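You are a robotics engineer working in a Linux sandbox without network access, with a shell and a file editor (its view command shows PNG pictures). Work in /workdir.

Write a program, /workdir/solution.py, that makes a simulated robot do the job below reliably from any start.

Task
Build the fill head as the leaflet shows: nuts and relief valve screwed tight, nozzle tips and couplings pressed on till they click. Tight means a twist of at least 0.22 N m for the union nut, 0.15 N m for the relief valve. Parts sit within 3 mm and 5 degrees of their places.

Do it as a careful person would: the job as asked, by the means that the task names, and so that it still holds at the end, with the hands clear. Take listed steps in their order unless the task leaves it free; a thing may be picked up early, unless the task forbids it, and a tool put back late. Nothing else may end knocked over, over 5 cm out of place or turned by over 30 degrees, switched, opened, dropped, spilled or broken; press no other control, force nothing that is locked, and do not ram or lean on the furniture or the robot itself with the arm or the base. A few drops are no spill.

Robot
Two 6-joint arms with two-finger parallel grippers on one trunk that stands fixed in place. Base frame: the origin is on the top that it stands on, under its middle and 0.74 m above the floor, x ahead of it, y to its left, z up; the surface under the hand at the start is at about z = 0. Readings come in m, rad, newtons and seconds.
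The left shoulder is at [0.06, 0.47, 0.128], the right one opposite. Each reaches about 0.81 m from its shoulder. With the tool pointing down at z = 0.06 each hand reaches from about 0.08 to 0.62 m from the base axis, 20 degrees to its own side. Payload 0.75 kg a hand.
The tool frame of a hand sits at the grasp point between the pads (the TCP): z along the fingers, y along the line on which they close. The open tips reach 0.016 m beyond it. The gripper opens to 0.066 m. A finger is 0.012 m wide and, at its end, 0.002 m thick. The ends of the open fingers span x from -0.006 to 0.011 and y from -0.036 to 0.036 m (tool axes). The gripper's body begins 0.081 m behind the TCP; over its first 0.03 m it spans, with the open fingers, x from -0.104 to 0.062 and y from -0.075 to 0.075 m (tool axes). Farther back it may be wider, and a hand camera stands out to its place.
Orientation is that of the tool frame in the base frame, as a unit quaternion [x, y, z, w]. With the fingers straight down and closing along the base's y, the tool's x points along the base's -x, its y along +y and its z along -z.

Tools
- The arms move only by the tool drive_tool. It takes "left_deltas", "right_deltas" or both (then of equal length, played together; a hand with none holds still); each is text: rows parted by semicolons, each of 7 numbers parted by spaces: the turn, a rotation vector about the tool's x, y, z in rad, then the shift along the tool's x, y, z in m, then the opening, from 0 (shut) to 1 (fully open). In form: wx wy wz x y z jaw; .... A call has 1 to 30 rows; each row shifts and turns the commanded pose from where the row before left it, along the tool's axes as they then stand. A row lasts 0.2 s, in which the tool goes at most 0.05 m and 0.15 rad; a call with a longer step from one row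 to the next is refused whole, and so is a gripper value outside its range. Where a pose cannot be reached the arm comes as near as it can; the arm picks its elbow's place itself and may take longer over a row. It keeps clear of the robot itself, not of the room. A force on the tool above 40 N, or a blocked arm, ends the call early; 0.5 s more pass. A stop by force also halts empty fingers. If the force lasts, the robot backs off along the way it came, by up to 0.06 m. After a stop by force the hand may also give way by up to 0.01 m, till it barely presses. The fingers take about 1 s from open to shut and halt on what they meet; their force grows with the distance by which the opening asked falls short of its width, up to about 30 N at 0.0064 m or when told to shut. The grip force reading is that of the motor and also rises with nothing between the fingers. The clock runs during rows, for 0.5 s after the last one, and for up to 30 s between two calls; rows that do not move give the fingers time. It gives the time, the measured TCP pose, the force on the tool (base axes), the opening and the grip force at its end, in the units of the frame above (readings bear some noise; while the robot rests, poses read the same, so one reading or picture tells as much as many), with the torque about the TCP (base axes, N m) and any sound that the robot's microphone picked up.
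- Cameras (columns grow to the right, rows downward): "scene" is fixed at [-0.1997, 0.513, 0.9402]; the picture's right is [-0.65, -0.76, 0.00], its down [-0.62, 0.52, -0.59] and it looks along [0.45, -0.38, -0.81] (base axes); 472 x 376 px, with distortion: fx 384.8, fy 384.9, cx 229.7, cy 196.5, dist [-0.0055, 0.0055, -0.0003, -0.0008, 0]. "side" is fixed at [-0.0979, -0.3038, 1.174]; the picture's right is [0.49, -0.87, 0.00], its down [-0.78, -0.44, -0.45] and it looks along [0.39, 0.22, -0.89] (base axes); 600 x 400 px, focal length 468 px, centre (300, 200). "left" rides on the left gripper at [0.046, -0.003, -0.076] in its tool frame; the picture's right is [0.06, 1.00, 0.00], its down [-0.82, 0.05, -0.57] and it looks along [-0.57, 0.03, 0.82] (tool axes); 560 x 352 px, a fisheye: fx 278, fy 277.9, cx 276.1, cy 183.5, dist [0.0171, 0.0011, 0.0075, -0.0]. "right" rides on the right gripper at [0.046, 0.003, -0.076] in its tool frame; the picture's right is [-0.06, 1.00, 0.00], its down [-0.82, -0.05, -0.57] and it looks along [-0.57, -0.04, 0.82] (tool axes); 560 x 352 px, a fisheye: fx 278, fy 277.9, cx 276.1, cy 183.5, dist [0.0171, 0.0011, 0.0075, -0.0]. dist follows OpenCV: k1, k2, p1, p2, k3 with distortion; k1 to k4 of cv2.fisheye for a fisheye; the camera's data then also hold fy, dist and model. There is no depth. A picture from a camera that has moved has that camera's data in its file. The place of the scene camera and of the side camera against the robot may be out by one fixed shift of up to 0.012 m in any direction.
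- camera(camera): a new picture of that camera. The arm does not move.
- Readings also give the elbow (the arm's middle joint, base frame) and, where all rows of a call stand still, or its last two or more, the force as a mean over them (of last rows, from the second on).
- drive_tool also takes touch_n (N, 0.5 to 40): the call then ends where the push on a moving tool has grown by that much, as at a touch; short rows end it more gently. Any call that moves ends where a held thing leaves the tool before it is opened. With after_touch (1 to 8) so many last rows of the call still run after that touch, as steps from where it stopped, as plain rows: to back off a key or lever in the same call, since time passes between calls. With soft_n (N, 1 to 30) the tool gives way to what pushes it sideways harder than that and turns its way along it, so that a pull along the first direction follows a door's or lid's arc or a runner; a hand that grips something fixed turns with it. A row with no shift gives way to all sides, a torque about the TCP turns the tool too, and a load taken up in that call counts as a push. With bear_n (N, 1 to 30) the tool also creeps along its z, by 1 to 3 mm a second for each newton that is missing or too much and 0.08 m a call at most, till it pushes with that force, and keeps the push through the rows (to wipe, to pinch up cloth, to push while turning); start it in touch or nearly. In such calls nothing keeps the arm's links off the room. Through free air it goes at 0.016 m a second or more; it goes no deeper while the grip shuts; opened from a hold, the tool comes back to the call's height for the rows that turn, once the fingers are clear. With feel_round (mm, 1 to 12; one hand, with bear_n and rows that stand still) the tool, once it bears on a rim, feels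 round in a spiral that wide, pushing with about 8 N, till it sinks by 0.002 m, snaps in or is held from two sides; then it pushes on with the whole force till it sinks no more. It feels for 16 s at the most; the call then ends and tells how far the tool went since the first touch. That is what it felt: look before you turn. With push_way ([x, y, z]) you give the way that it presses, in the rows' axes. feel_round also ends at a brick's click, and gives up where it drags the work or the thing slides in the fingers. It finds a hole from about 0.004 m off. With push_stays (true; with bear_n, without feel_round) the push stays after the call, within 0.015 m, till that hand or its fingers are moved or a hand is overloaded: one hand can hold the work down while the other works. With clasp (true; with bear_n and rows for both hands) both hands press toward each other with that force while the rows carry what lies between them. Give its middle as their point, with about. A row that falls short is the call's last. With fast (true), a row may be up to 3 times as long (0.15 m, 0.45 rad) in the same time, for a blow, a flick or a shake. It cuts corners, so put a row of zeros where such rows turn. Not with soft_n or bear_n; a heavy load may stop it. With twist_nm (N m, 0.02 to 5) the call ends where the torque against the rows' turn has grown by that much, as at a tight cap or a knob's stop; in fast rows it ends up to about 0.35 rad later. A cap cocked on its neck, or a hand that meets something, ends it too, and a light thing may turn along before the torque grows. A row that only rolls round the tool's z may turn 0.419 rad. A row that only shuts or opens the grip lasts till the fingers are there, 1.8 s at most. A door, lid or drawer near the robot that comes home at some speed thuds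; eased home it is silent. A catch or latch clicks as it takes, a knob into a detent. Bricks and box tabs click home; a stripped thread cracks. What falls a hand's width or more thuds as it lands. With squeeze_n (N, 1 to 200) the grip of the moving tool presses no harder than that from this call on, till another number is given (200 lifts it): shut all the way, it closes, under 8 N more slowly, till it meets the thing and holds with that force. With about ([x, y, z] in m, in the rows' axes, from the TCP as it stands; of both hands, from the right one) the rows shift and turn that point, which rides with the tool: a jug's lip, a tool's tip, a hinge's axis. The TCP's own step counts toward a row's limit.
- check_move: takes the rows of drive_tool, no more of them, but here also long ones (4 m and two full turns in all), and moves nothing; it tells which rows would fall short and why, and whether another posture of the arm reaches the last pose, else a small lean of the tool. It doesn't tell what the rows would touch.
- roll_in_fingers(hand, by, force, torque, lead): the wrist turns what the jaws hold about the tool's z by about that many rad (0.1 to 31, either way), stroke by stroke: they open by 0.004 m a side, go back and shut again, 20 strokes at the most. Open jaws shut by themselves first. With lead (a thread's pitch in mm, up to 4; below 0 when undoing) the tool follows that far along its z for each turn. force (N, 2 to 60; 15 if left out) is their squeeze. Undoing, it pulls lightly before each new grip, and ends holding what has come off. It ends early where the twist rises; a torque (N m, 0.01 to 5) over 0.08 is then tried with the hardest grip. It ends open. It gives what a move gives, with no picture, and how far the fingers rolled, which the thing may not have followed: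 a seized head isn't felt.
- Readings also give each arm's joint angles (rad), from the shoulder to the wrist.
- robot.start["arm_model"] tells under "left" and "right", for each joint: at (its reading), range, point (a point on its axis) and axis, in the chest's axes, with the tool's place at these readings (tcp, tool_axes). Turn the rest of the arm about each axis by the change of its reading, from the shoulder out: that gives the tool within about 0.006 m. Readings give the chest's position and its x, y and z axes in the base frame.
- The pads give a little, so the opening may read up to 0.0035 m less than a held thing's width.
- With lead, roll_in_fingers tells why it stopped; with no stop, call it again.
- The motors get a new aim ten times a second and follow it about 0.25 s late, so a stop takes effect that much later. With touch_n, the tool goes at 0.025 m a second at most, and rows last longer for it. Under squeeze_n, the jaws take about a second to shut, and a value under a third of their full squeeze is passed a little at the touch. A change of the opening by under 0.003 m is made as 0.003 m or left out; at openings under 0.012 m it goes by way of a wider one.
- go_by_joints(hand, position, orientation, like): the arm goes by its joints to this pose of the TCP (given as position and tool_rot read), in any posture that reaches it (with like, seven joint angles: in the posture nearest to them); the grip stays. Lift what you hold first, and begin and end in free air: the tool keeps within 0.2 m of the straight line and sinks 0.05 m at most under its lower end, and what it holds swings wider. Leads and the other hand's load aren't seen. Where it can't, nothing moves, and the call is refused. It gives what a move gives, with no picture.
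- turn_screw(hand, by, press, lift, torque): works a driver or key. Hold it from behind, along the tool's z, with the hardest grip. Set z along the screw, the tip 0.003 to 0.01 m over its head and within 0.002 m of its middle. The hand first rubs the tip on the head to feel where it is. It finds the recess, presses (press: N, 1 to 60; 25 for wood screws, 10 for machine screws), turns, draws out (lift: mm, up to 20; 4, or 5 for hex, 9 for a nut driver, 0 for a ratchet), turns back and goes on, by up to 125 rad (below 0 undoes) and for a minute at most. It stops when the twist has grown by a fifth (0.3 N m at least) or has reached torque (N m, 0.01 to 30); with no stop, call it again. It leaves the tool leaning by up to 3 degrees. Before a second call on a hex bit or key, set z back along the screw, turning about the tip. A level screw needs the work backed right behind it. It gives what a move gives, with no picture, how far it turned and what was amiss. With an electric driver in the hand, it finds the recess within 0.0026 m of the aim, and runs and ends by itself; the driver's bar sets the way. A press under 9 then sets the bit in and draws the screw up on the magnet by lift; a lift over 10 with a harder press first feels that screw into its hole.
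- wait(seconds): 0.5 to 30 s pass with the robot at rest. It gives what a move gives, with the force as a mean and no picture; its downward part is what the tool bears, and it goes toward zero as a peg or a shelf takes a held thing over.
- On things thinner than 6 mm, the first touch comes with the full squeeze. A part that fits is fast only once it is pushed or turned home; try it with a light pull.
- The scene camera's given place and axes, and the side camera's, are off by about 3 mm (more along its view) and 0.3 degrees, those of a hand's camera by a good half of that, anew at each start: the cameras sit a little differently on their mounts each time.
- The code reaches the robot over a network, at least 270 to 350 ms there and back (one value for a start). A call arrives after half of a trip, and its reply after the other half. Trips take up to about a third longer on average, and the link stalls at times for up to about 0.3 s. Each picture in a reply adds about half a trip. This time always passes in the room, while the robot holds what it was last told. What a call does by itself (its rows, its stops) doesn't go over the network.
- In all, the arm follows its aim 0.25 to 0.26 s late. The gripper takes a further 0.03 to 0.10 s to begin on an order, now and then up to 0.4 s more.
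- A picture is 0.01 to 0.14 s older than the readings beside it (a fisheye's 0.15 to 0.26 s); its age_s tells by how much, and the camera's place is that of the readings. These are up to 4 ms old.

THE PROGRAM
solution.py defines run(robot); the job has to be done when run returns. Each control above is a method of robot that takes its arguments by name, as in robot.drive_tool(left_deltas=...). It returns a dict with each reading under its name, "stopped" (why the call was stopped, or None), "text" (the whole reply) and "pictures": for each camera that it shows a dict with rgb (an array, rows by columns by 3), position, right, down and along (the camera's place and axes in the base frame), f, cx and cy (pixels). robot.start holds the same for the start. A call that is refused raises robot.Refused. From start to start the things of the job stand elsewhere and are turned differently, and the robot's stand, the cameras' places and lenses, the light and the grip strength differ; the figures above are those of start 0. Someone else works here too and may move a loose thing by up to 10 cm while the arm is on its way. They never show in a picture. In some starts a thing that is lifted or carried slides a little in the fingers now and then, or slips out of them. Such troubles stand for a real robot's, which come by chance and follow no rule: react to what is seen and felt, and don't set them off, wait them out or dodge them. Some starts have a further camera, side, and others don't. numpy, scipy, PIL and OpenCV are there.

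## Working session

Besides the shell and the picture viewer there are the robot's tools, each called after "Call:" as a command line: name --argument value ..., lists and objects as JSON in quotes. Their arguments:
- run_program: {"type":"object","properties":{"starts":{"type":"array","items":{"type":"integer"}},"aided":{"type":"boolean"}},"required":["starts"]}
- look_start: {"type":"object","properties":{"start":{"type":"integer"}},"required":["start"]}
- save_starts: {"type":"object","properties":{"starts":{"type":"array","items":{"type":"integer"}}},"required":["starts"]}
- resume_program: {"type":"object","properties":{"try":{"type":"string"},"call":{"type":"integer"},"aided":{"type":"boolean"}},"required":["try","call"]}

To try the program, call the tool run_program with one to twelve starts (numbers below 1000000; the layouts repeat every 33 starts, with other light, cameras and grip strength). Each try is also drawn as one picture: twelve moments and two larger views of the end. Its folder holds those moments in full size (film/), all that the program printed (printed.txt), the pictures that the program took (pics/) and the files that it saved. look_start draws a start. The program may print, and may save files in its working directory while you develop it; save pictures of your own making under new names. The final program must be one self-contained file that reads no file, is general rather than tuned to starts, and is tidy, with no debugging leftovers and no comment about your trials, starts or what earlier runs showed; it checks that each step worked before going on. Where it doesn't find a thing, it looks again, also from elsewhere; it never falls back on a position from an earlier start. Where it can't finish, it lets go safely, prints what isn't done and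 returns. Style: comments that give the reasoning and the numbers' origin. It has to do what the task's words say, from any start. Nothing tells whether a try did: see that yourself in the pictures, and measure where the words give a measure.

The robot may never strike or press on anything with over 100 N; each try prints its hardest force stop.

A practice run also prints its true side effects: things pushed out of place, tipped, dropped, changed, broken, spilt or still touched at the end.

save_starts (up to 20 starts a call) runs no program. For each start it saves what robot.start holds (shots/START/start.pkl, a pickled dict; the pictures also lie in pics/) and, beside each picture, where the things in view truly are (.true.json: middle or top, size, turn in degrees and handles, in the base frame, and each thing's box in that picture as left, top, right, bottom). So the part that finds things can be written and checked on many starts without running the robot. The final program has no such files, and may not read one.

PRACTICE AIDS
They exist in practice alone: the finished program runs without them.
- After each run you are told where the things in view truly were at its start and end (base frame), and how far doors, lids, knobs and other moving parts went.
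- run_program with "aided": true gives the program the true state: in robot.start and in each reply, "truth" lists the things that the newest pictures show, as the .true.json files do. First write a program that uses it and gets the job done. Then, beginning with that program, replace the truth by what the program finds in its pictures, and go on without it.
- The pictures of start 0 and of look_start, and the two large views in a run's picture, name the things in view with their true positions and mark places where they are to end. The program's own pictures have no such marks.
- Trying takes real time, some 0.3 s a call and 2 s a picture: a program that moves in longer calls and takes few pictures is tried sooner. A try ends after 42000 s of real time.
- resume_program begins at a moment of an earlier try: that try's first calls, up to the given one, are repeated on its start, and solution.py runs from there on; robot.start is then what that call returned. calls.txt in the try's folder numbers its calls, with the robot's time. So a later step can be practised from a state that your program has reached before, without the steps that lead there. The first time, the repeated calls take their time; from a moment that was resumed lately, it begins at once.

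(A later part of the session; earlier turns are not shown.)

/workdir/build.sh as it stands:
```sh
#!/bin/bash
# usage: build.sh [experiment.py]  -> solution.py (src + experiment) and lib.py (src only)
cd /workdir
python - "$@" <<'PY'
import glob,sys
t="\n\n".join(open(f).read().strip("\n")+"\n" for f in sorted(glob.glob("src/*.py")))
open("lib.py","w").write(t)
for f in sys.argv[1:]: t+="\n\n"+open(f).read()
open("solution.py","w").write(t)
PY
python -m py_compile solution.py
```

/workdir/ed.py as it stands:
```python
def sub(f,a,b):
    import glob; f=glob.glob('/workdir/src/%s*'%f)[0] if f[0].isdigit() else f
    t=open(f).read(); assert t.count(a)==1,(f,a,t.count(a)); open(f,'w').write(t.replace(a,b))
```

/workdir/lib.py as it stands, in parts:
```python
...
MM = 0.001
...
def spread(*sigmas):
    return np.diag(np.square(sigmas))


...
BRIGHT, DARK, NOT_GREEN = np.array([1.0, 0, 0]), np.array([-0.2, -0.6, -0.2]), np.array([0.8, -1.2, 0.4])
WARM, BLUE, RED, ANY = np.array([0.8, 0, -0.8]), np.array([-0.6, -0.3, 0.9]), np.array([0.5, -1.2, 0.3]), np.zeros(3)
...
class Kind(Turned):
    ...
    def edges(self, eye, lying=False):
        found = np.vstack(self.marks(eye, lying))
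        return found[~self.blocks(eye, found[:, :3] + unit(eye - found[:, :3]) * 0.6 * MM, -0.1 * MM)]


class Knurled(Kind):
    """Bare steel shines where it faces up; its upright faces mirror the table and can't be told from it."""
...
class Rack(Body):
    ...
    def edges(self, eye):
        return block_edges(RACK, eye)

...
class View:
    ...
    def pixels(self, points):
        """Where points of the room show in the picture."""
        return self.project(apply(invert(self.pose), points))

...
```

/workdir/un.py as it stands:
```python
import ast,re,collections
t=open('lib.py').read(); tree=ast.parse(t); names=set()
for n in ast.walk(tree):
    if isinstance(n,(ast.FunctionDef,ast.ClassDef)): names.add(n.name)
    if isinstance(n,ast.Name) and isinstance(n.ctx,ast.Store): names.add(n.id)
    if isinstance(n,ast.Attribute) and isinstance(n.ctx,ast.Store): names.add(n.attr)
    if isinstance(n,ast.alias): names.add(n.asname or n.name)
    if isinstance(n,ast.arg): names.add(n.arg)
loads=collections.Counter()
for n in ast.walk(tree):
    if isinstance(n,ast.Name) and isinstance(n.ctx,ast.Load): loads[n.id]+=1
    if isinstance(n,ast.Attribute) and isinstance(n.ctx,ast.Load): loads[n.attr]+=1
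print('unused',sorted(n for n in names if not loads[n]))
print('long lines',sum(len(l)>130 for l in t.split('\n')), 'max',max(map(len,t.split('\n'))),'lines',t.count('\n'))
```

```bash
cd /workdir && cat src/70_job.py src/50_cell.py
```

```text
# --------------------------------------------------------------------------
# The job.
# --------------------------------------------------------------------------

class Job(Fitter):
    ATTEMPTS = 8

    def get_ready(self):
        for arm in self.arms:
            arm.synchronise()
        for arm in self.arms:
            self.park(self.other(arm))
            self.calibrate(arm)
        self.survey()

    def bring(self, seat):
        """Bring a part to the seat, planning anew wherever it has been set down on the way."""
        for _ in range(8):
            part, (_, start, take, goal, give) = self.next_leg(seat)
            try:
                self.take(part, take, start.rise)
                if goal.seat is seat:
                    return self.fit(give, goal)
                self.put_down(give, goal)
            except Trouble:
                self.failures[part.shape, take.arm, take.style] += 1
                raise
        raise Trouble("the " + seat.kind.name + " gets no nearer to its seat")

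    def fit(self, hold, station):
        arm, seat = hold.arm, station.seat
        arm.clicked = seat.clicked = False
        self.insert(hold, station)
        if seat.pressed:
            self.push(arm, seat, self.over(hold, 0), arm.grip[:3, 3])
        seat.part = self.let_go(hold, "fitted")
        if seat.pressed:    # the pads may have slid down the part, and would hide it
            seat.part.pose = self.seat_pose(seat, seat.rest * (not seat.clicked))
            self.glide(arm, self.over(hold, 10 * MM))
        self.gauge(arm, seat)
        self.back_out(arm)

    def step(self, seat):
        if not seat.part:
            self.bring(seat)
        if seat.twist:
            self.screw(seat)
        elif seat.pressed and (not seat.clicked or self.seat_height(seat) > 1.5 * MM):
            self.press(seat)
        # Heights are gauged to about 0.5 mm, and the task allows 3 mm.
        if self.seat_height(seat) > 2 * MM:
            raise Trouble("the " + seat.name + " is stuck above its seat")
        seat.part.pose, seat.done = self.seat_pose(seat), True

    def clear_hands(self):
        """Get both hands out of the work and empty, setting down what they hold."""
        for arm in self.arms:
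            self.back_out(arm)
            if arm.held:
                style = arm.style if arm.style.share else Style(np.arctan2(arm.grip[0, 2], -arm.grip[2, 2]))
                stops = self.stops(arm.held, Space(self.bodies([arm.held])), [*arm.held.shape.rests, 0])
                stops = (stop for stop in stops if stop.hold(arm, style))
                # A place that has come to nothing is passed over the next time.
                stop = next(islice(stops, self.failures[arm.held], None), None)
                self.failures[arm.held] += 1
                if not stop:
                    raise Trouble("no place to set the " + arm.held.shape.name + " down")
                self.put_down(stop.hold(arm, style), stop)

    def recover(self, seat):
        """Find out how things stand after a step has gone wrong."""
        self.clear_hands()
        self.parts = [part for part in self.parts if part.state != "lost"]
        if not (seat.begun and (seat.part or seat.kind in self.missing()) and self.inspect(seat)):
            seat.begun = False
            self.survey()

    def assemble(self):
        for seat in self.seats:
            for attempt in range(self.ATTEMPTS):
                try:
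                    if attempt:
                        self.recover(seat)
                    self.step(seat)
                    break
                except Trouble as trouble:
                    print(f"{seat.name}: {trouble}")
            else:
                return

    def release(self, arm):
        """With no place to bring a part to, lower it where the hand is till it bears, and let go."""
        if arm.held:
            tool = arm.above = arm.tool()
            lowest = apply(tool @ arm.grip, arm.held.shape.skin)[:, 2].min()
            hold = Hold(0, arm, arm.style, arm.grip, shifted(tool, -lowest * Z), arm.width, arm.width + 8 * MM)
            self.sink(hold, 0)
            self.let_go(hold, "lost")

    def finish(self):
        for attempt in range(4):
            try:
                for arm in self.arms if attempt > 1 else ():
                    self.release(arm)
                self.clear_hands()
                for arm in self.arms:
                    self.park(arm)
                return
            except Trouble as trouble:
                print(trouble)


def run(robot):
    job = Job(robot)
    try:
        job.get_ready()
        job.assemble()
    except (Trouble, robot.Refused) as trouble:
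        print(trouble)
    job.finish()
    left = [seat.name for seat in job.seats if not seat.done]
    print("Not done: " + ", ".join(left) if left else "The fill head is complete.")
# --------------------------------------------------------------------------
# The work cell: what stands where, and looking at it.
# --------------------------------------------------------------------------

# The line of sight (tool axes) through the middle of the picture's part above the fingers.
SIGHT = unit(np.array([-0.3, 0, 0.95]))
# The tallest loose things, the tubes in their rack, stay below this.
UNSEEN_HEIGHT = 135 * MM
# A thing is there if it shows with this clarity; the bare table gives about half of it.
CLEAR = 0.3


def table_tint(view):
    """The tint of the bare table, which fills most of a picture taken from high up."""
    tint = view.tint()[(view.free > 0) & (view.rgb[..., 1] > 40)]
    tint = tint[tint[:, 1] > -0.1]
    return np.median(tint[tint[:, 0] > np.percentile(tint[:, 0], 90) - 0.1], 0)


class Cell:
    def __init__(self, robot):
        self.robot = robot
        self.arms = [Arm(robot, "left"), Arm(robot, "right")]
        self.manifold = None
        self.plate, self.parts, self.rack, self.seats = [], [], [], leaflet_steps()
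        # Until the table has been surveyed, tubes may stand anywhere and the leaflet anywhere behind.
        self.floor, self.rng = UNSEEN_HEIGHT, np.random.default_rng(0)
        self.leaflet = [Body(Box((0, -550, 0), (10, 550, 270)), frame(at=0.5 * X))]

    def bodies(self, without=()):
        stand = [Body(shape, frame(at=(arm.shoulder + arm.state[arm.BASE]) * [1, 1, 0]))
                 for arm in self.arms for shape in (ARM_BASE, BASE_BOX)]
        return [b for b in [Body(POLE, frame())] + stand + self.plate + self.rack + self.leaflet + self.parts
                if b not in without]

    def other(self, arm):
        return self.arms[arm is self.arms[0]]

    def space(self, arm, without=()):
        upper, fore, _, tool = self.other(arm).links(self.other(arm).q)
        limbs = [Body(shape, pose) for shape, pose in zip(LIMBS, (upper, fore, tool))]
        return Space(self.bodies([arm.held, *without]) + limbs, self.floor)

    def travel(self, arm, goal):
        arm.above = None
        load = arm.held and Hull(apply(arm.grip, arm.held.shape.skin))
        path = self.space(arm).route(arm, goal, max(arm.width, arm.jaw * FULL_OPENING), load, self.rng)
        if not arm.follow(path):
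            raise Trouble("stopped on the way: " + arm.reply["stopped"])

    def viewpoint(self, arm, target, azimuth, tilt, distance):
        """The joints at which the hand camera has the target in the free part of its picture."""
        turn = tool_turn(azimuth, tilt)
        return arm.joints_for(frame(turn, target - turn @ (distance * SIGHT + arm.given_mount[:3, 3])), False)

    # ---- the manifold, and the arms' errors

    def find_manifold(self, view):
        """Its place in a plan of the picture: a grey rectangle of its size with table beside it."""
        step = 4 * MM
        x, y = np.meshgrid(np.arange(0.1, 0.48, step), np.arange(-0.45, 0.45, step), indexing="ij")
        uv = view.pixels(np.stack([x, y, 0 * x + PLATE_TOP], -1))
        grey = sample(view.foreign().astype(np.float32), uv) * (sample(view.rgb, uv)[..., 0] > 55)
        vote = ((2 * grey - 1) * view.shows(uv)).astype(np.float32)
        size = np.round((PLATE.high - PLATE.low)[1::-1] / step).astype(int)
        inner, outer = (cv2.boxFilter(vote, -1, tuple(size + k), normalize=False) for k in (0, 12))
        score = (2 * inner - outer) / size.prod()
        best = np.unravel_index(score.argmax(), score.shape)
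        return frame(at=(x[best], y[best], 0)) if score[best] > 0.85 else None

    def landmarks(self, arm):
        """The edges of the manifold and of the tubes that stand in it, as far as nothing hides them."""
        if arm.held:
            arm.held.pose = arm.tool() @ arm.grip
        near = [b for b in self.bodies(self.plate[:6] + self.leaflet) if norm(b.pose[:2, 3] - self.manifold[:2, 3]) < 0.3]
        sources = [unhidden(manifold_edges, self.manifold, near)]
        for seat in self.seats:
            if seat.kind is TUBE and seat.part:
                sources.append(unhidden(lambda eye, at=seat.place: moved_edges(frame(at=at), TUBE.edges(eye - at)[::2]),
                                        self.manifold, [body for body in near if body is not seat.part] + self.plate[:1]))
        return lambda eye: np.vstack([source(eye) for source in sources])

    def sight_manifold(self, arm, view=None):
        """Take a picture and correct the arm's model by where the manifold shows in it."""
        view = view or arm.look()
        sensitivity = arm.sensitivity(self.manifold)
        covariance = sensitivity @ arm.covariance @ sensitivity.T + spread(*[3e-4] * 3, *[0.1 * MM] * 3)
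        fit = Fit(view, invert(view.pose) @ self.manifold, covariance, self.landmarks(arm))
        view.fixed = fit.matched >= 25 and fit.share > 0.6 and fit.surprise() < 5
        if view.fixed:
            arm.learn(sensitivity, fit)
            view.pose, view.mount = arm.tool() @ arm.mount(), arm.mount()
        return view

    def sight_loose(self, arm, part, shift):
        """Find a part near where it is thought to rest. Its known height also corrects the arm's model."""
        view = self.sight_manifold(arm)
        near = [body for body in self.bodies([part]) if body.distance(part.middle()[None])[0] < 0.12]

        def fit_of(guess):
            sensitivity = arm.sensitivity(guess.pose)
            covariance = sensitivity @ arm.covariance @ sensitivity.T + guess.doubt(shift)
            return Fit(view, invert(view.pose) @ guess.pose, covariance, unhidden(guess.edges, guess.pose, near))

        # Only from close by does the wide hole of a nut or a tip tell its foot from its top for sure.
        kind, fit = part.shape, fit_of(part)
        rivals = [part.turned_over()] if kind in (NUT, TIP) else []
        if fit.quality < 0.55:
            rivals += [Part(kind, kind.resting(*attitude, part.middle())) for attitude in kind.attitudes(12)]
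        rival = max(map(fit_of, rivals), key=lambda each: each.quality, default=fit)
        if rival.matched >= 20 and rival.quality > max(fit.quality + 0.15, 0.55):
            part.pose = view.pose @ rival.pose
            raise Trouble("the " + kind.name + " lies another way round")
        if fit.matched < 10 or max(fit.quality, fit.share - 0.1) < CLEAR:
            part.state = "lost"
            raise Trouble("the " + kind.name + " is not where it was")
        arm.learn(arm.sensitivity(part.pose), fit)
        part.pose = arm.tool() @ arm.mount() @ fit.pose

    def place_manifold(self, pose):
        self.manifold = pose
        pieces = [(PLATE, 0 * Z), (BRACKETS, 0 * Z), *((PORT, place) for place in PORT_PLACES),
                  (POST, BEER_PLACE), (STUD, STUD_PLACE), (POST, GAS_PLACE)]
        self.plate = [Body(shape, shifted(pose, place)) for shape, place in pieces]

    def calibrate(self, arm):
        """Look at the manifold from high up in postures that differ as much as they can."""
        rng, space, first = self.rng, self.space(arm), self.manifold is None
        if first:
            # The manifold is put where the first picture has it; the base's place takes up the error.
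            arm.covariance[arm.BASE, arm.BASE] += spread(0.03, 0.03, 0)
        postures = []
        while len(postures) < 60:
            target = (0.3 * X if first else self.manifold[:3, 3]) + [0, rng.uniform(-0.05, 0.15) * arm.sign, PLATE_TOP]
            q = self.viewpoint(arm, target, rng.uniform(-np.pi, np.pi), rng.uniform(-0.7, 0.7), rng.uniform(0.2, 0.34))
            if q is not None and abs(q[5]) < 2.2 and abs(q[3]) < 1.3 and space.gaps(arm, q, FULL_OPENING).min() >= space.FAR:
                postures.append(q)
        postures.sort(key=lambda q: -(arm.forward(q) @ arm.given_mount)[2, 3] + 0.3 * arm.forward(q)[2, 2])
        done, tints, mounted = [], [], False
        while len(done) < 7:
            if len(postures) < 44:
                raise Trouble("the " + arm.side + " hand's camera doesn't make out the manifold")
            q = postures.pop(0)
            self.travel(arm, q)
            view = arm.look()
            mounted = mounted or arm.learn_mount(view)
            tints.append(table_tint(view))
            arm.table_tint = view.table_tint = np.median(tints, 0)
            if self.manifold is None and (pose := self.find_manifold(view)) is not None:
                self.place_manifold(pose)
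            if self.manifold is not None and self.sight_manifold(arm, view).fixed:
                done.append(q)
                postures.sort(key=lambda p: -norm((p - np.array(done)) * [2, 1, 1, 1, 1, 0.4]).min())
        # Put the room's origin back where the robot has its own, as well as the arms so far tell.
        calibrated = [arm] if first else self.arms
        error = np.mean([each.state[each.BASE] for each in calibrated], 0) * [1, 1, 0]
        for each in calibrated:
            each.state[each.BASE] -= error
        self.place_manifold(shifted(self.manifold, -error))

    def park(self, arm):
        q = arm.joints_for(frame(tool_turn(0.5 * arm.sign, 0), (0.3, 0.6 * arm.sign, 0.27)))
        if abs(q - arm.q).max() > 0.1:
            self.travel(arm, q)

    # ---- the loose things

    def survey_postures(self, arm, scatter):
        """High over the arm's half of the table, with the camera turned all ways."""
        stations, space = [(0.24, 0.20), (0.38, 0.16), (0.42, 0.36), (0.41, 0.56), (0.28, 0.62), (0.28, 0.40)], self.space(arm)
        for k, (x, y) in enumerate(stations):
            at = np.array([x, y * arm.sign, 0.23]) + scatter * self.rng.uniform(-1, 1, 3) * [0.05, 0.1, 0]
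            for roll in np.array([-2.1, 0, 2.1])[::(-1) ** k] + scatter * self.rng.uniform(-0.7, 0.7):
                for tilt in (-0.15, 0, 0.15):
                    q = arm.joints_for(frame(tool_turn(heading(at - arm.shoulder) + roll, tilt), at))
                    if q is not None and space.gaps(arm, q, FULL_OPENING).min() > 20 * MM:
                        yield q
                        break

    def missing(self):
        """The kinds of part of which fewer are known than the leaflet needs."""
        return list(Counter(seat.kind for seat in self.seats) - Counter(part.shape for part in self.parts))

    def survey(self):
        """Look the table over; while parts are missing, again from other places, and heeding fainter signs."""
        for arm in self.arms:
            self.park(arm)
        views, self.floor = [], UNSEEN_HEIGHT
        try:
            for attempt, least in enumerate((0.44, 0.37, CLEAR)):
                for arm in self.arms:
                    arm.jaw = 1.0
                    for q in self.survey_postures(arm, attempt > 0):
                        self.travel(arm, q)
                        views.append(self.sight_manifold(arm))
                    self.park(arm)
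                self.take_stock(views, least)
                if not self.missing():
                    break
        finally:
            self.floor = 0.0

    def take_stock(self, views, least):
        """Keep what is still seen in its place, and look for the rest where the table isn't bare."""
        self.rack = [rack for rack in self.rack if clarity(rack, views, self.bodies(), 1.5 * MM) > CLEAR]
        self.parts = [part for part in self.parts if part.state == "fitted"
                      or part.state == "loose" and clarity(part, views, self.bodies(), 1.5 * MM) > CLEAR]
        known = self.bodies(self.leaflet)
        plan, found = Plan(views, known), []
        # The rack is the narrowest thing that is wider than a bell.
        for blob in plan.blobs(55 * MM):
            pose, length, width = plan.rectangle(blob)
            if 0.39 < length < 0.48 and 0.5 < pose[0, 3] < 0.8 and width > 0.08:
                turn = rot_z((heading(pose[:3, 1]) + np.pi / 2) % np.pi - np.pi / 2)
                foot = frame(turn, pose[:3, 3] - turn[:, 0] * width / 2)
                self.leaflet = [Body(LEAFLET_FOOT, foot), Body(LEAFLET, foot @ frame(rot_y(LEAFLET_LEAN)))]
                plan.strike(pose, length, width)
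            elif abs(length - 0.195) < 0.02 and abs(width - 0.067) < 0.015 and plan.apart(blob):
                self.rack = [Rack(pose)]
                clarity(self.rack[0], views, known, 3 * MM)
                plan.strike(pose, length, width)
        for blob in plan.blobs(6 * MM):
            if plan.rectangle(blob)[1] < 0.13 and plan.apart(blob):
                found += identify(plan, blob, self.missing(), views, known)
        for rack, place in product(self.rack, RACK_PLACES):
            tube = Part(TUBE, frame(at=apply(rack.pose, place)))
            found.append((clarity(tube, views, known + self.rack, 1 * MM), tube))
        self.admit(found, views, 0.44)
        for kind in self.missing():
            found += Rummage(plan, views, self.bodies(), self.plate[:2] + self.rack).find(kind)
        self.admit(found, views, least)

    def admit(self, found, views, least):
        """Take in the clearest of these parts, as many as are missing; no two can be in one place."""
        for value, part in sorted(found, key=lambda each: -each[0]):
            vacant = (all(body.distance(part.middle()[None]) > 3 * MM for body in self.bodies())
                      and all(part.distance(other.middle()[None]) > 3 * MM for other in self.parts))
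            reach = min(norm((part.middle() - arm.shoulder)[:2]) for arm in self.arms)
            if value > least and vacant and 0.12 < reach < 0.68 and part.middle()[0] > -0.05 and part.shape in self.missing():
                part.shade = shade_of(part, views)
                self.parts.append(part)
```

```bash
cd /workdir && sed -n 185,195p src/35_plan.py && cat src/55_grasps.py src/58_ways.py
```

```text
    def glance(view, mask, edges, middles, axes, blur):
        """How strongly a blurred picture shows the edges of each of these poses."""
        sight = unit(view.pose[:3, 3] - middles)
        across = unit(np.cross(axes, sight))
        turns = np.float32(np.stack([np.cross(across, axes), across, axes], 1))
        edges = edges[np.round(np.arccos((sight * axes).sum(1).clip(-1, 1)) * 12 / np.pi).astype(int)]
        inner, outer = (view.pixels((edges[..., :3] + side * blur * MM * edges[..., 6:9]) @ turns + middles[:, None]) for side in (-1, 1))
        image = cv2.GaussianBlur(view.rgb, (0, 0), 0.7 * blur)
        step = Fit.strength(sample(image, inner) - sample(image, outer), edges[..., 9:])
        return np.where(view.shows(outer, mask), np.tanh(step / 20), 0.15).mean(1)

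# --------------------------------------------------------------------------
# Choosing grips. The parts are round, so a grip is given by its style and
# by the hand's spin about the part's axis.
# --------------------------------------------------------------------------

# As a rule the pads close across the part's axis at its waist, and the hand leans from that axis.
# A part that lies against something is pinched wherever there is room: askew, at any share of its length.
Style = namedtuple("Style", "lean skew share", defaults=[0, None])
STYLES = [Style(np.radians(lean)) for lean in [0, 180] + [
    side * lean for lean in (12, 25, 37, 45, 52, 62, 76, 90, 106, 120, 135, 155) for side in (1, -1)]]
PINCHES = [Style(*each) for each in product(np.radians(np.arange(54, 136, 9)), np.arange(16) * np.pi / 8, (0.2, 0.5, 0.8))]
SPINS = np.arange(24) * np.pi / 12
# The point (tool axes) that grips: in the pads' middle, 6 mm short of their ends.
PAD = np.array([3.5, 0, 10]) * MM
# Beyond this tilt of the hand its body meets the table or the manifold.
MOST_TILT = 1.1
# A push at a greater lean bends the wrist too much to stay straight.
MOST_PRESSING_LEAN = 0.5
# What a hand must keep from other things at a grip; it is placed to about 1.5 mm.
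LEAST_GAP, EASY_GAP = 2.5 * MM, 12 * MM
# What it is worth to save setting a part down once more, against tilt (rad) and tight gaps.
LEG_COST = 3
# The room between each open finger and the part, and what it costs to have less of it.
SPARES = (5 * MM, 0), (2.5 * MM, 1.5)


@lru_cache(None)
def grip_for(kind, style):
    """A part's pose in the tool, and its width between the pads.

    At lean 0 its top points at the wrist; above 0, to the fisheye's side.
    """
    turn = rot_y(np.pi / 2 - style.lean) @ rot_z(style.skew) @ rot_y(np.pi / 2)
    if not style.share:
        return frame(turn, PAD - kind.waist * turn[:, 2]), kind.girth
    grip = frame(turn, PAD - style.share * kind.length * turn[:, 2])
    x, y, _ = (apply(grip, kind.skin) - PAD).T
    y = y[abs(x) < 12 * MM]
    return shifted(grip, -(y.max() + y.min()) / 2 * Y), np.ptp(y)


def strain(q):
    """A cost that grows near the joints' limits and the stretched elbow, where the arm is placed less well."""
    cramped = np.maximum(0.3 - np.minimum(q - LOWEST, HIGHEST - q), 0).sum()
    return 0.3 * abs(q[3]) + 0.1 * abs(q[5]) + 4 * cramped + 2.5 * max(1.1 - q[2], 0)


Hold = namedtuple("Hold", "cost arm style grip tool width opening")
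Leg = namedtuple("Leg", "cost start take goal give")


class Station:
    """A pose at which a part is taken up or set down, by a straight move of rise from above."""

    def __init__(self, planner, space, kind, pose, rise, seat=None):
        self.arms, self.failures, self.manifold = planner.arms, planner.failures, planner.manifold
        self.space, self.kind, self.pose, self.rise = space, kind, pose, rise
        self.seat, self.holds = seat, {}

    def hold(self, arm, style):
        """The best way for this arm to hold the part here in this style; None if there is none."""
        if (arm, style) not in self.holds:
            self.holds[arm, style] = self.search(arm, style)
        return self.holds[arm, style]

    def search(self, arm, style):
        kind, standing = self.kind, abs(self.pose[2, 2]) > 0.99
        if style.share and standing and (self.pose[2, 2] > 0 or style.skew % np.pi):
            return None
        # A nut's ends differ only by their holes, so the camera has to face its top before it may go on a tube.
        if kind is NUT and not standing and -1.2 < style.lean < 0:
            return None
        if self.seat and self.seat.pressed and abs(style.lean) > MOST_PRESSING_LEAN:
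            return None
        options, best, axis = [], None, along(self.pose[:3, 2], self.pose[:3, 3])
        grip, width = grip_for(kind, style)
        if style.share:     # the pads hold best square to the part, near its middle, and not on a cone
            radii = np.interp(style.share * kind.length + np.array([-MM, MM]), *kind.profile.T[::-1])
            doubt = 2 * abs(np.sin(2 * style.skew)) + 3 * abs(style.share - 0.5) + min(2 * np.ptp(radii) / MM, 4)
        else:               # at a lean of 0.47 the fisheye sees a part end on, and can't tell where a long one's foot is
            doubt = (kind.length / 0.09) ** 2 * np.exp(-((style.lean - 0.47) / 0.4) ** 2)
        # The fingers close along a level line: any line will do for a standing part.
        for spin in SPINS if standing else (0, np.pi):
            tool = axis @ frame(rot_z(spin)) @ invert(grip)
            tilt = np.arccos(-tool[2, 2].clip(-1, 1))
            if tilt < MOST_TILT and (q := arm.joints_for(tool, False)) is not None:
                cost = strain(q) + tilt + doubt + self.failures[kind, arm, style] + 2.5 * self.blindness(arm, tool)
                options += [Hold(cost + extra, arm, style, grip, tool, width, width + 2 * spare)
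                            for spare, extra in SPARES if width + 2 * spare < FULL_OPENING]
        for option in sorted(options, key=lambda hold: hold.cost):
            if best and option.cost > best.cost:
                break
            gap = self.gap(option)
            cost = option.cost + 3 * max(0, 1 - gap / EASY_GAP)
            if gap > LEAST_GAP and (not best or cost < best.cost):
                best = option._replace(cost=cost)
        return best

    def blindness(self, arm, tool):
        """Over a seat the hand is placed by the plate's outline: 0 if it sees 0.3 m of that, 1 if none."""
        if not self.seat:
            return 0
        camera = shifted(tool, (self.rise - 10 * MM) * Z) @ arm.given_mount
        x, y, z = apply(invert(camera) @ self.manifold, PLATE_OUTLINE).T
        above_fingers = (abs(x) < 1.3 * z) & (-0.7 * z < y) & (y < 0.3 * abs(x))
        return max(0, 1 - above_fingers.sum() / 60)

    def gap(self, hold):
        """The least gap that the open hand keeps on its way down to a hold."""
        arm, path, least = hold.arm, [], np.full(3, np.inf)
        for height in np.linspace(0, self.rise, 2 + int(self.rise / (25 * MM))):
            path.insert(0, arm.joints_for(shifted(hold.tool, height * Z), False))
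            if path[0] is None:
                return 0
            least = np.minimum(least, self.space.gaps(arm, path[0], hold.opening))
            # Near the base the robot has to be asked; the less likely its consent, the tighter the hold counts.
            gap = min(*least[:2], np.interp(least[2], [-1.5 * BERTH_DOUBT, 0], [LEAST_GAP, EASY_GAP]))
            if gap <= LEAST_GAP:
                return 0
        return gap if least[2] > 0 or arm.allows(path) else 0

    def link(self, other, styles=STYLES):
        """The best leg by which one arm brings the part from here to another station, or None."""
        first, second = sorted((self, other), key=lambda station: -len(station.holds))
        legs = [Leg(self.hold(*how).cost + other.hold(*how).cost, self, self.hold(*how), other, other.hold(*how))
                for how in product(self.arms, styles) if first.hold(*how) and second.hold(*how)]
        return min(legs, key=lambda leg: leg.cost, default=None)


def cheapest(ways):
    return min(ways, key=lambda way: sum(leg.cost + LEG_COST for leg in way), default=None)


def plan_way(start, goal, stops):
    """The legs that bring a part from start to goal, set down at up to two of the stops between."""
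    ways = [[leg] for leg in [start.link(goal)] if leg]
    if ways and ways[0][0].cost < LEG_COST + 2:
        return ways[0]
    if not any(start.hold(*how) for how in product(start.arms, STYLES)):
        return None
    firsts, lasts = [], []
    for stop in stops:
        last = stop.link(goal)
        first = start.link(stop) if last or len(firsts) < 24 else None
        firsts, lasts = firsts + [first] * bool(first), lasts + [last] * bool(last)
        if first and last:
            ways.append([first, last])
            if len(ways) > 8:
                break
    if not ways:
        pairs = sorted(product(firsts, lasts), key=lambda pair: pair[0].cost + pair[1].cost)
        ways = islice(([first, middle, last] for first, last in pairs if (middle := first.goal.link(last.start))), 12)
    return cheapest(ways)
class Planner(Cell):
    RISE = 40 * MM      # over a loose part: the fingers then clear its neighbours, and it fills the picture

    def __init__(self, robot):
        super().__init__(robot)
        # How often a grip (kind, arm, lean) has come to nothing; it costs that much more.
        self.failures = Counter()

    def seat_pose(self, seat, height=0.0):
        return shifted(self.manifold, seat.place + height * Z)

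    def bare_spots(self, part):
        """Places on the table with room for a part and the fingers, spread out, the most useful first."""
        grid = np.array(list(product(np.arange(0.1, 0.5, 0.02), np.arange(-0.5, 0.5, 0.02), [10 * MM])))
        room = np.min([body.distance(grid) for body in self.bodies([part])], 0) - part.shape.length / 2
        free = (room > 25 * MM) & (np.min([norm(grid - arm.shoulder) for arm in self.arms], 0) > 0.27)
        grid, room = grid[free], room[free]
        # Both arms reach best in the middle, in front of the manifold.
        worth = np.minimum(room, 60 * MM) * 4 - norm(grid - 0.18 * X)
        spots = []
        for spot in grid[np.argsort(-worth)]:
            if all(norm(spot - other) > 0.05 + 0.12 * abs(spot[1]) for other in spots):
                spots.append(spot)
        return spots

    def stops(self, part, space, rests, seat=None):
        """Stations at which a part may wait: a tube in a free port, anything on the table."""
        kind = part.shape
        for other in self.seats if kind is TUBE else ():
            inside = self.seat_pose(other, 30 * MM)[None, :3, 3]
            taken = any(each.distance(inside)[0] < 0 for each in self.parts if each.state != "held")
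            if other.kind is TUBE and other is not seat and not taken:
                yield self.seat_station(other, space)
        for spot, rest in product(self.bare_spots(part), rests):
            for yaw in np.arange(12) * 5 * np.pi / 6 if rest else [0]:
                yield Station(self, space, kind, kind.resting(rest, yaw, spot), self.RISE)

    def seat_station(self, seat, space, rise=None):
        height = 0 if seat.pressed else seat.rest
        return Station(self, space, seat.kind, self.seat_pose(seat, height), rise or seat.entry - height + 15 * MM, seat)

    def way(self, part, seat):
        space = Space(self.bodies([part]))
        start = Station(self, space, part.shape, part.pose, self.RISE)
        return plan_way(start, self.seat_station(seat, space), self.stops(part, space, part.shape.rests[:2], seat))

    def to_come(self, kind):
        """What is yet to be fitted before the last part of this kind is needed."""
        last = max(k for k, seat in enumerate(self.seats) if seat.kind is kind)
        return [Body(seat.kind, self.seat_pose(seat)) for seat in self.seats[:last] if not seat.part]

    def cornered(self, part):
        """Whether a part lies so near the manifold that the fill head, as it grows, will cut it off."""
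        coming = self.to_come(part.shape)
        if all(body.distance(part.middle()[None])[0] > 0.15 for body in coming):
            return False
        later = Station(self, Space(self.bodies(self.loose()) + coming), part.shape, part.pose, self.RISE)
        return not any(later.gap(hold) > 2 * LEAST_GAP for how in product(self.arms, STYLES) if (hold := later.hold(*how)))

    def removal(self, part, crowded):
        """A leg that brings a part into the open, away from a crowded place; None if there is none."""
        kind, bodies = part.shape, self.bodies([part])
        start = Station(self, Space(bodies), kind, part.pose, self.RISE)
        # What stands on its head is laid on its side; no hand can turn it further in one go.
        stops = self.stops(part, Space(bodies + self.to_come(kind)), [np.pi / 2] if part.pose[2, 2] < -0.9 else kind.rests[:2])
        legs = (start.link(stop, STYLES + PINCHES) for stop in stops if not stop.seat and norm(stop.pose[:3, 3] - crowded) > 0.1)
        return min(islice(filter(None, legs), 4), key=lambda leg: leg.cost, default=None)

    def next_leg(self, seat):
        """The part to take up next for this seat, and where to bring it."""
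        for part in self.loose():
            if part.shape is not seat.kind and self.cornered(part) and (leg := self.removal(part, part.middle())):
                return part, leg
        for part in self.candidates(seat):
            if way := self.way(part, seat):
                return part, way[0]
        # With no way for it, a part, or else one of its neighbours, is first brought into the open.
        for blocked in (part.middle() for part in self.candidates(seat)):
            for part in sorted(self.loose(), key=lambda part: norm(part.middle() - blocked)):
                if norm(part.middle() - blocked) < 0.1 and (leg := self.removal(part, blocked)):
                    return part, leg
        # What was taken for such a part may be something else, so all of them are sought afresh.
        for part in self.loose():
            part.state = "lost" if part.shape is seat.kind else part.state
        raise Trouble("there is no " + seat.kind.name + " that a hand can bring")

    def loose(self):
        return [part for part in self.parts if part.state == "loose"]

    def candidates(self, seat):
        """The loose parts that may go on a seat: one that is perched on it, upright ones, then the nearest."""
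        parts = [part for part in self.loose() if part.shape is seat.kind]
        if seat.kind is COUPLING:
            # The grey one goes on first, and is told by being at least 1.7 times as bright as the black one.
            parts.sort(key=lambda part: -part.shade)
            told = len(parts) < 2 or parts[0].shade > 1.3 * parts[1].shade
            return parts[:1] if told and COUPLING not in self.missing() else []
        away = {part: norm((part.middle() - self.seat_pose(seat)[:3, 3])[:2]) for part in parts}
        return sorted(parts, key=lambda part: (away[part] > 20 * MM, part.pose[2, 2] < 0.99, away[part]))
```

```bash
cd /workdir && cat > e15.py <<'EOF'
from ed import sub
sub('35', """        inner, outer = (view.pixels((edges[..., :3] + side * blur * MM * edges[..., 6:9]) @ turns + middles[:, None]) for side in (-1, 1))
""", """        inner, outer = (view.pixels((edges[..., :3] + side * blur * MM * edges[..., 6:9]) @ turns + middles[:, None])
                        for side in (-1, 1))
""")
sub('60', """        spreads = doubt ** 2 * spread(0.012, 0.02, 0.012, 1.2 * MM, 0.4 * MM, 1.2 * MM), spread(0.01, 0.15, 0.01, 4 * MM, 0.3 * MM, 4 * MM)
""", """        spreads = (doubt ** 2 * spread(0.012, 0.02, 0.012, 1.2 * MM, 0.4 * MM, 1.2 * MM),
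                   spread(0.01, 0.15, 0.01, 4 * MM, 0.3 * MM, 4 * MM))
""")
sub('25', """[93], 88,
            [(6, 0), (6, 10), (10.5, 10), (10.5, 12.8), (6, 12.8), (6, 100), (5, 101), (4.5, 101), (4.5, 110.7), (3, 112)],
            [(0, 9, ANY)], [(3, 112.05, -BRIGHT)])
NUT = Knurled("union nut", "grey", [0, 90, 180], 12, [(17, 0), (17, 18)], (),
""", """[93], 88,
                [(6, 0), (6, 10), (10.5, 10), (10.5, 12.8), (6, 12.8), (6, 100), (5, 101), (4.5, 101), (4.5, 110.7), (3, 112)],
                [(0, 9, ANY)], [(3, 112.05, -BRIGHT)])
NUT = Knurled("union nut", "grey", [0, 90, 180], 12, [(17, 0), (17, 18)], (),
""")
EOF
PYTHONPATH=. python e15.py && ./build.sh x_dev.py && python un.py; df -h /workdir | tail -1; du -sh runs
```

```text
unused ['_']
long lines 0 max 129 lines 2261
/dev/vda        252G  4.4G   77G   6% /
2.8G	runs
```

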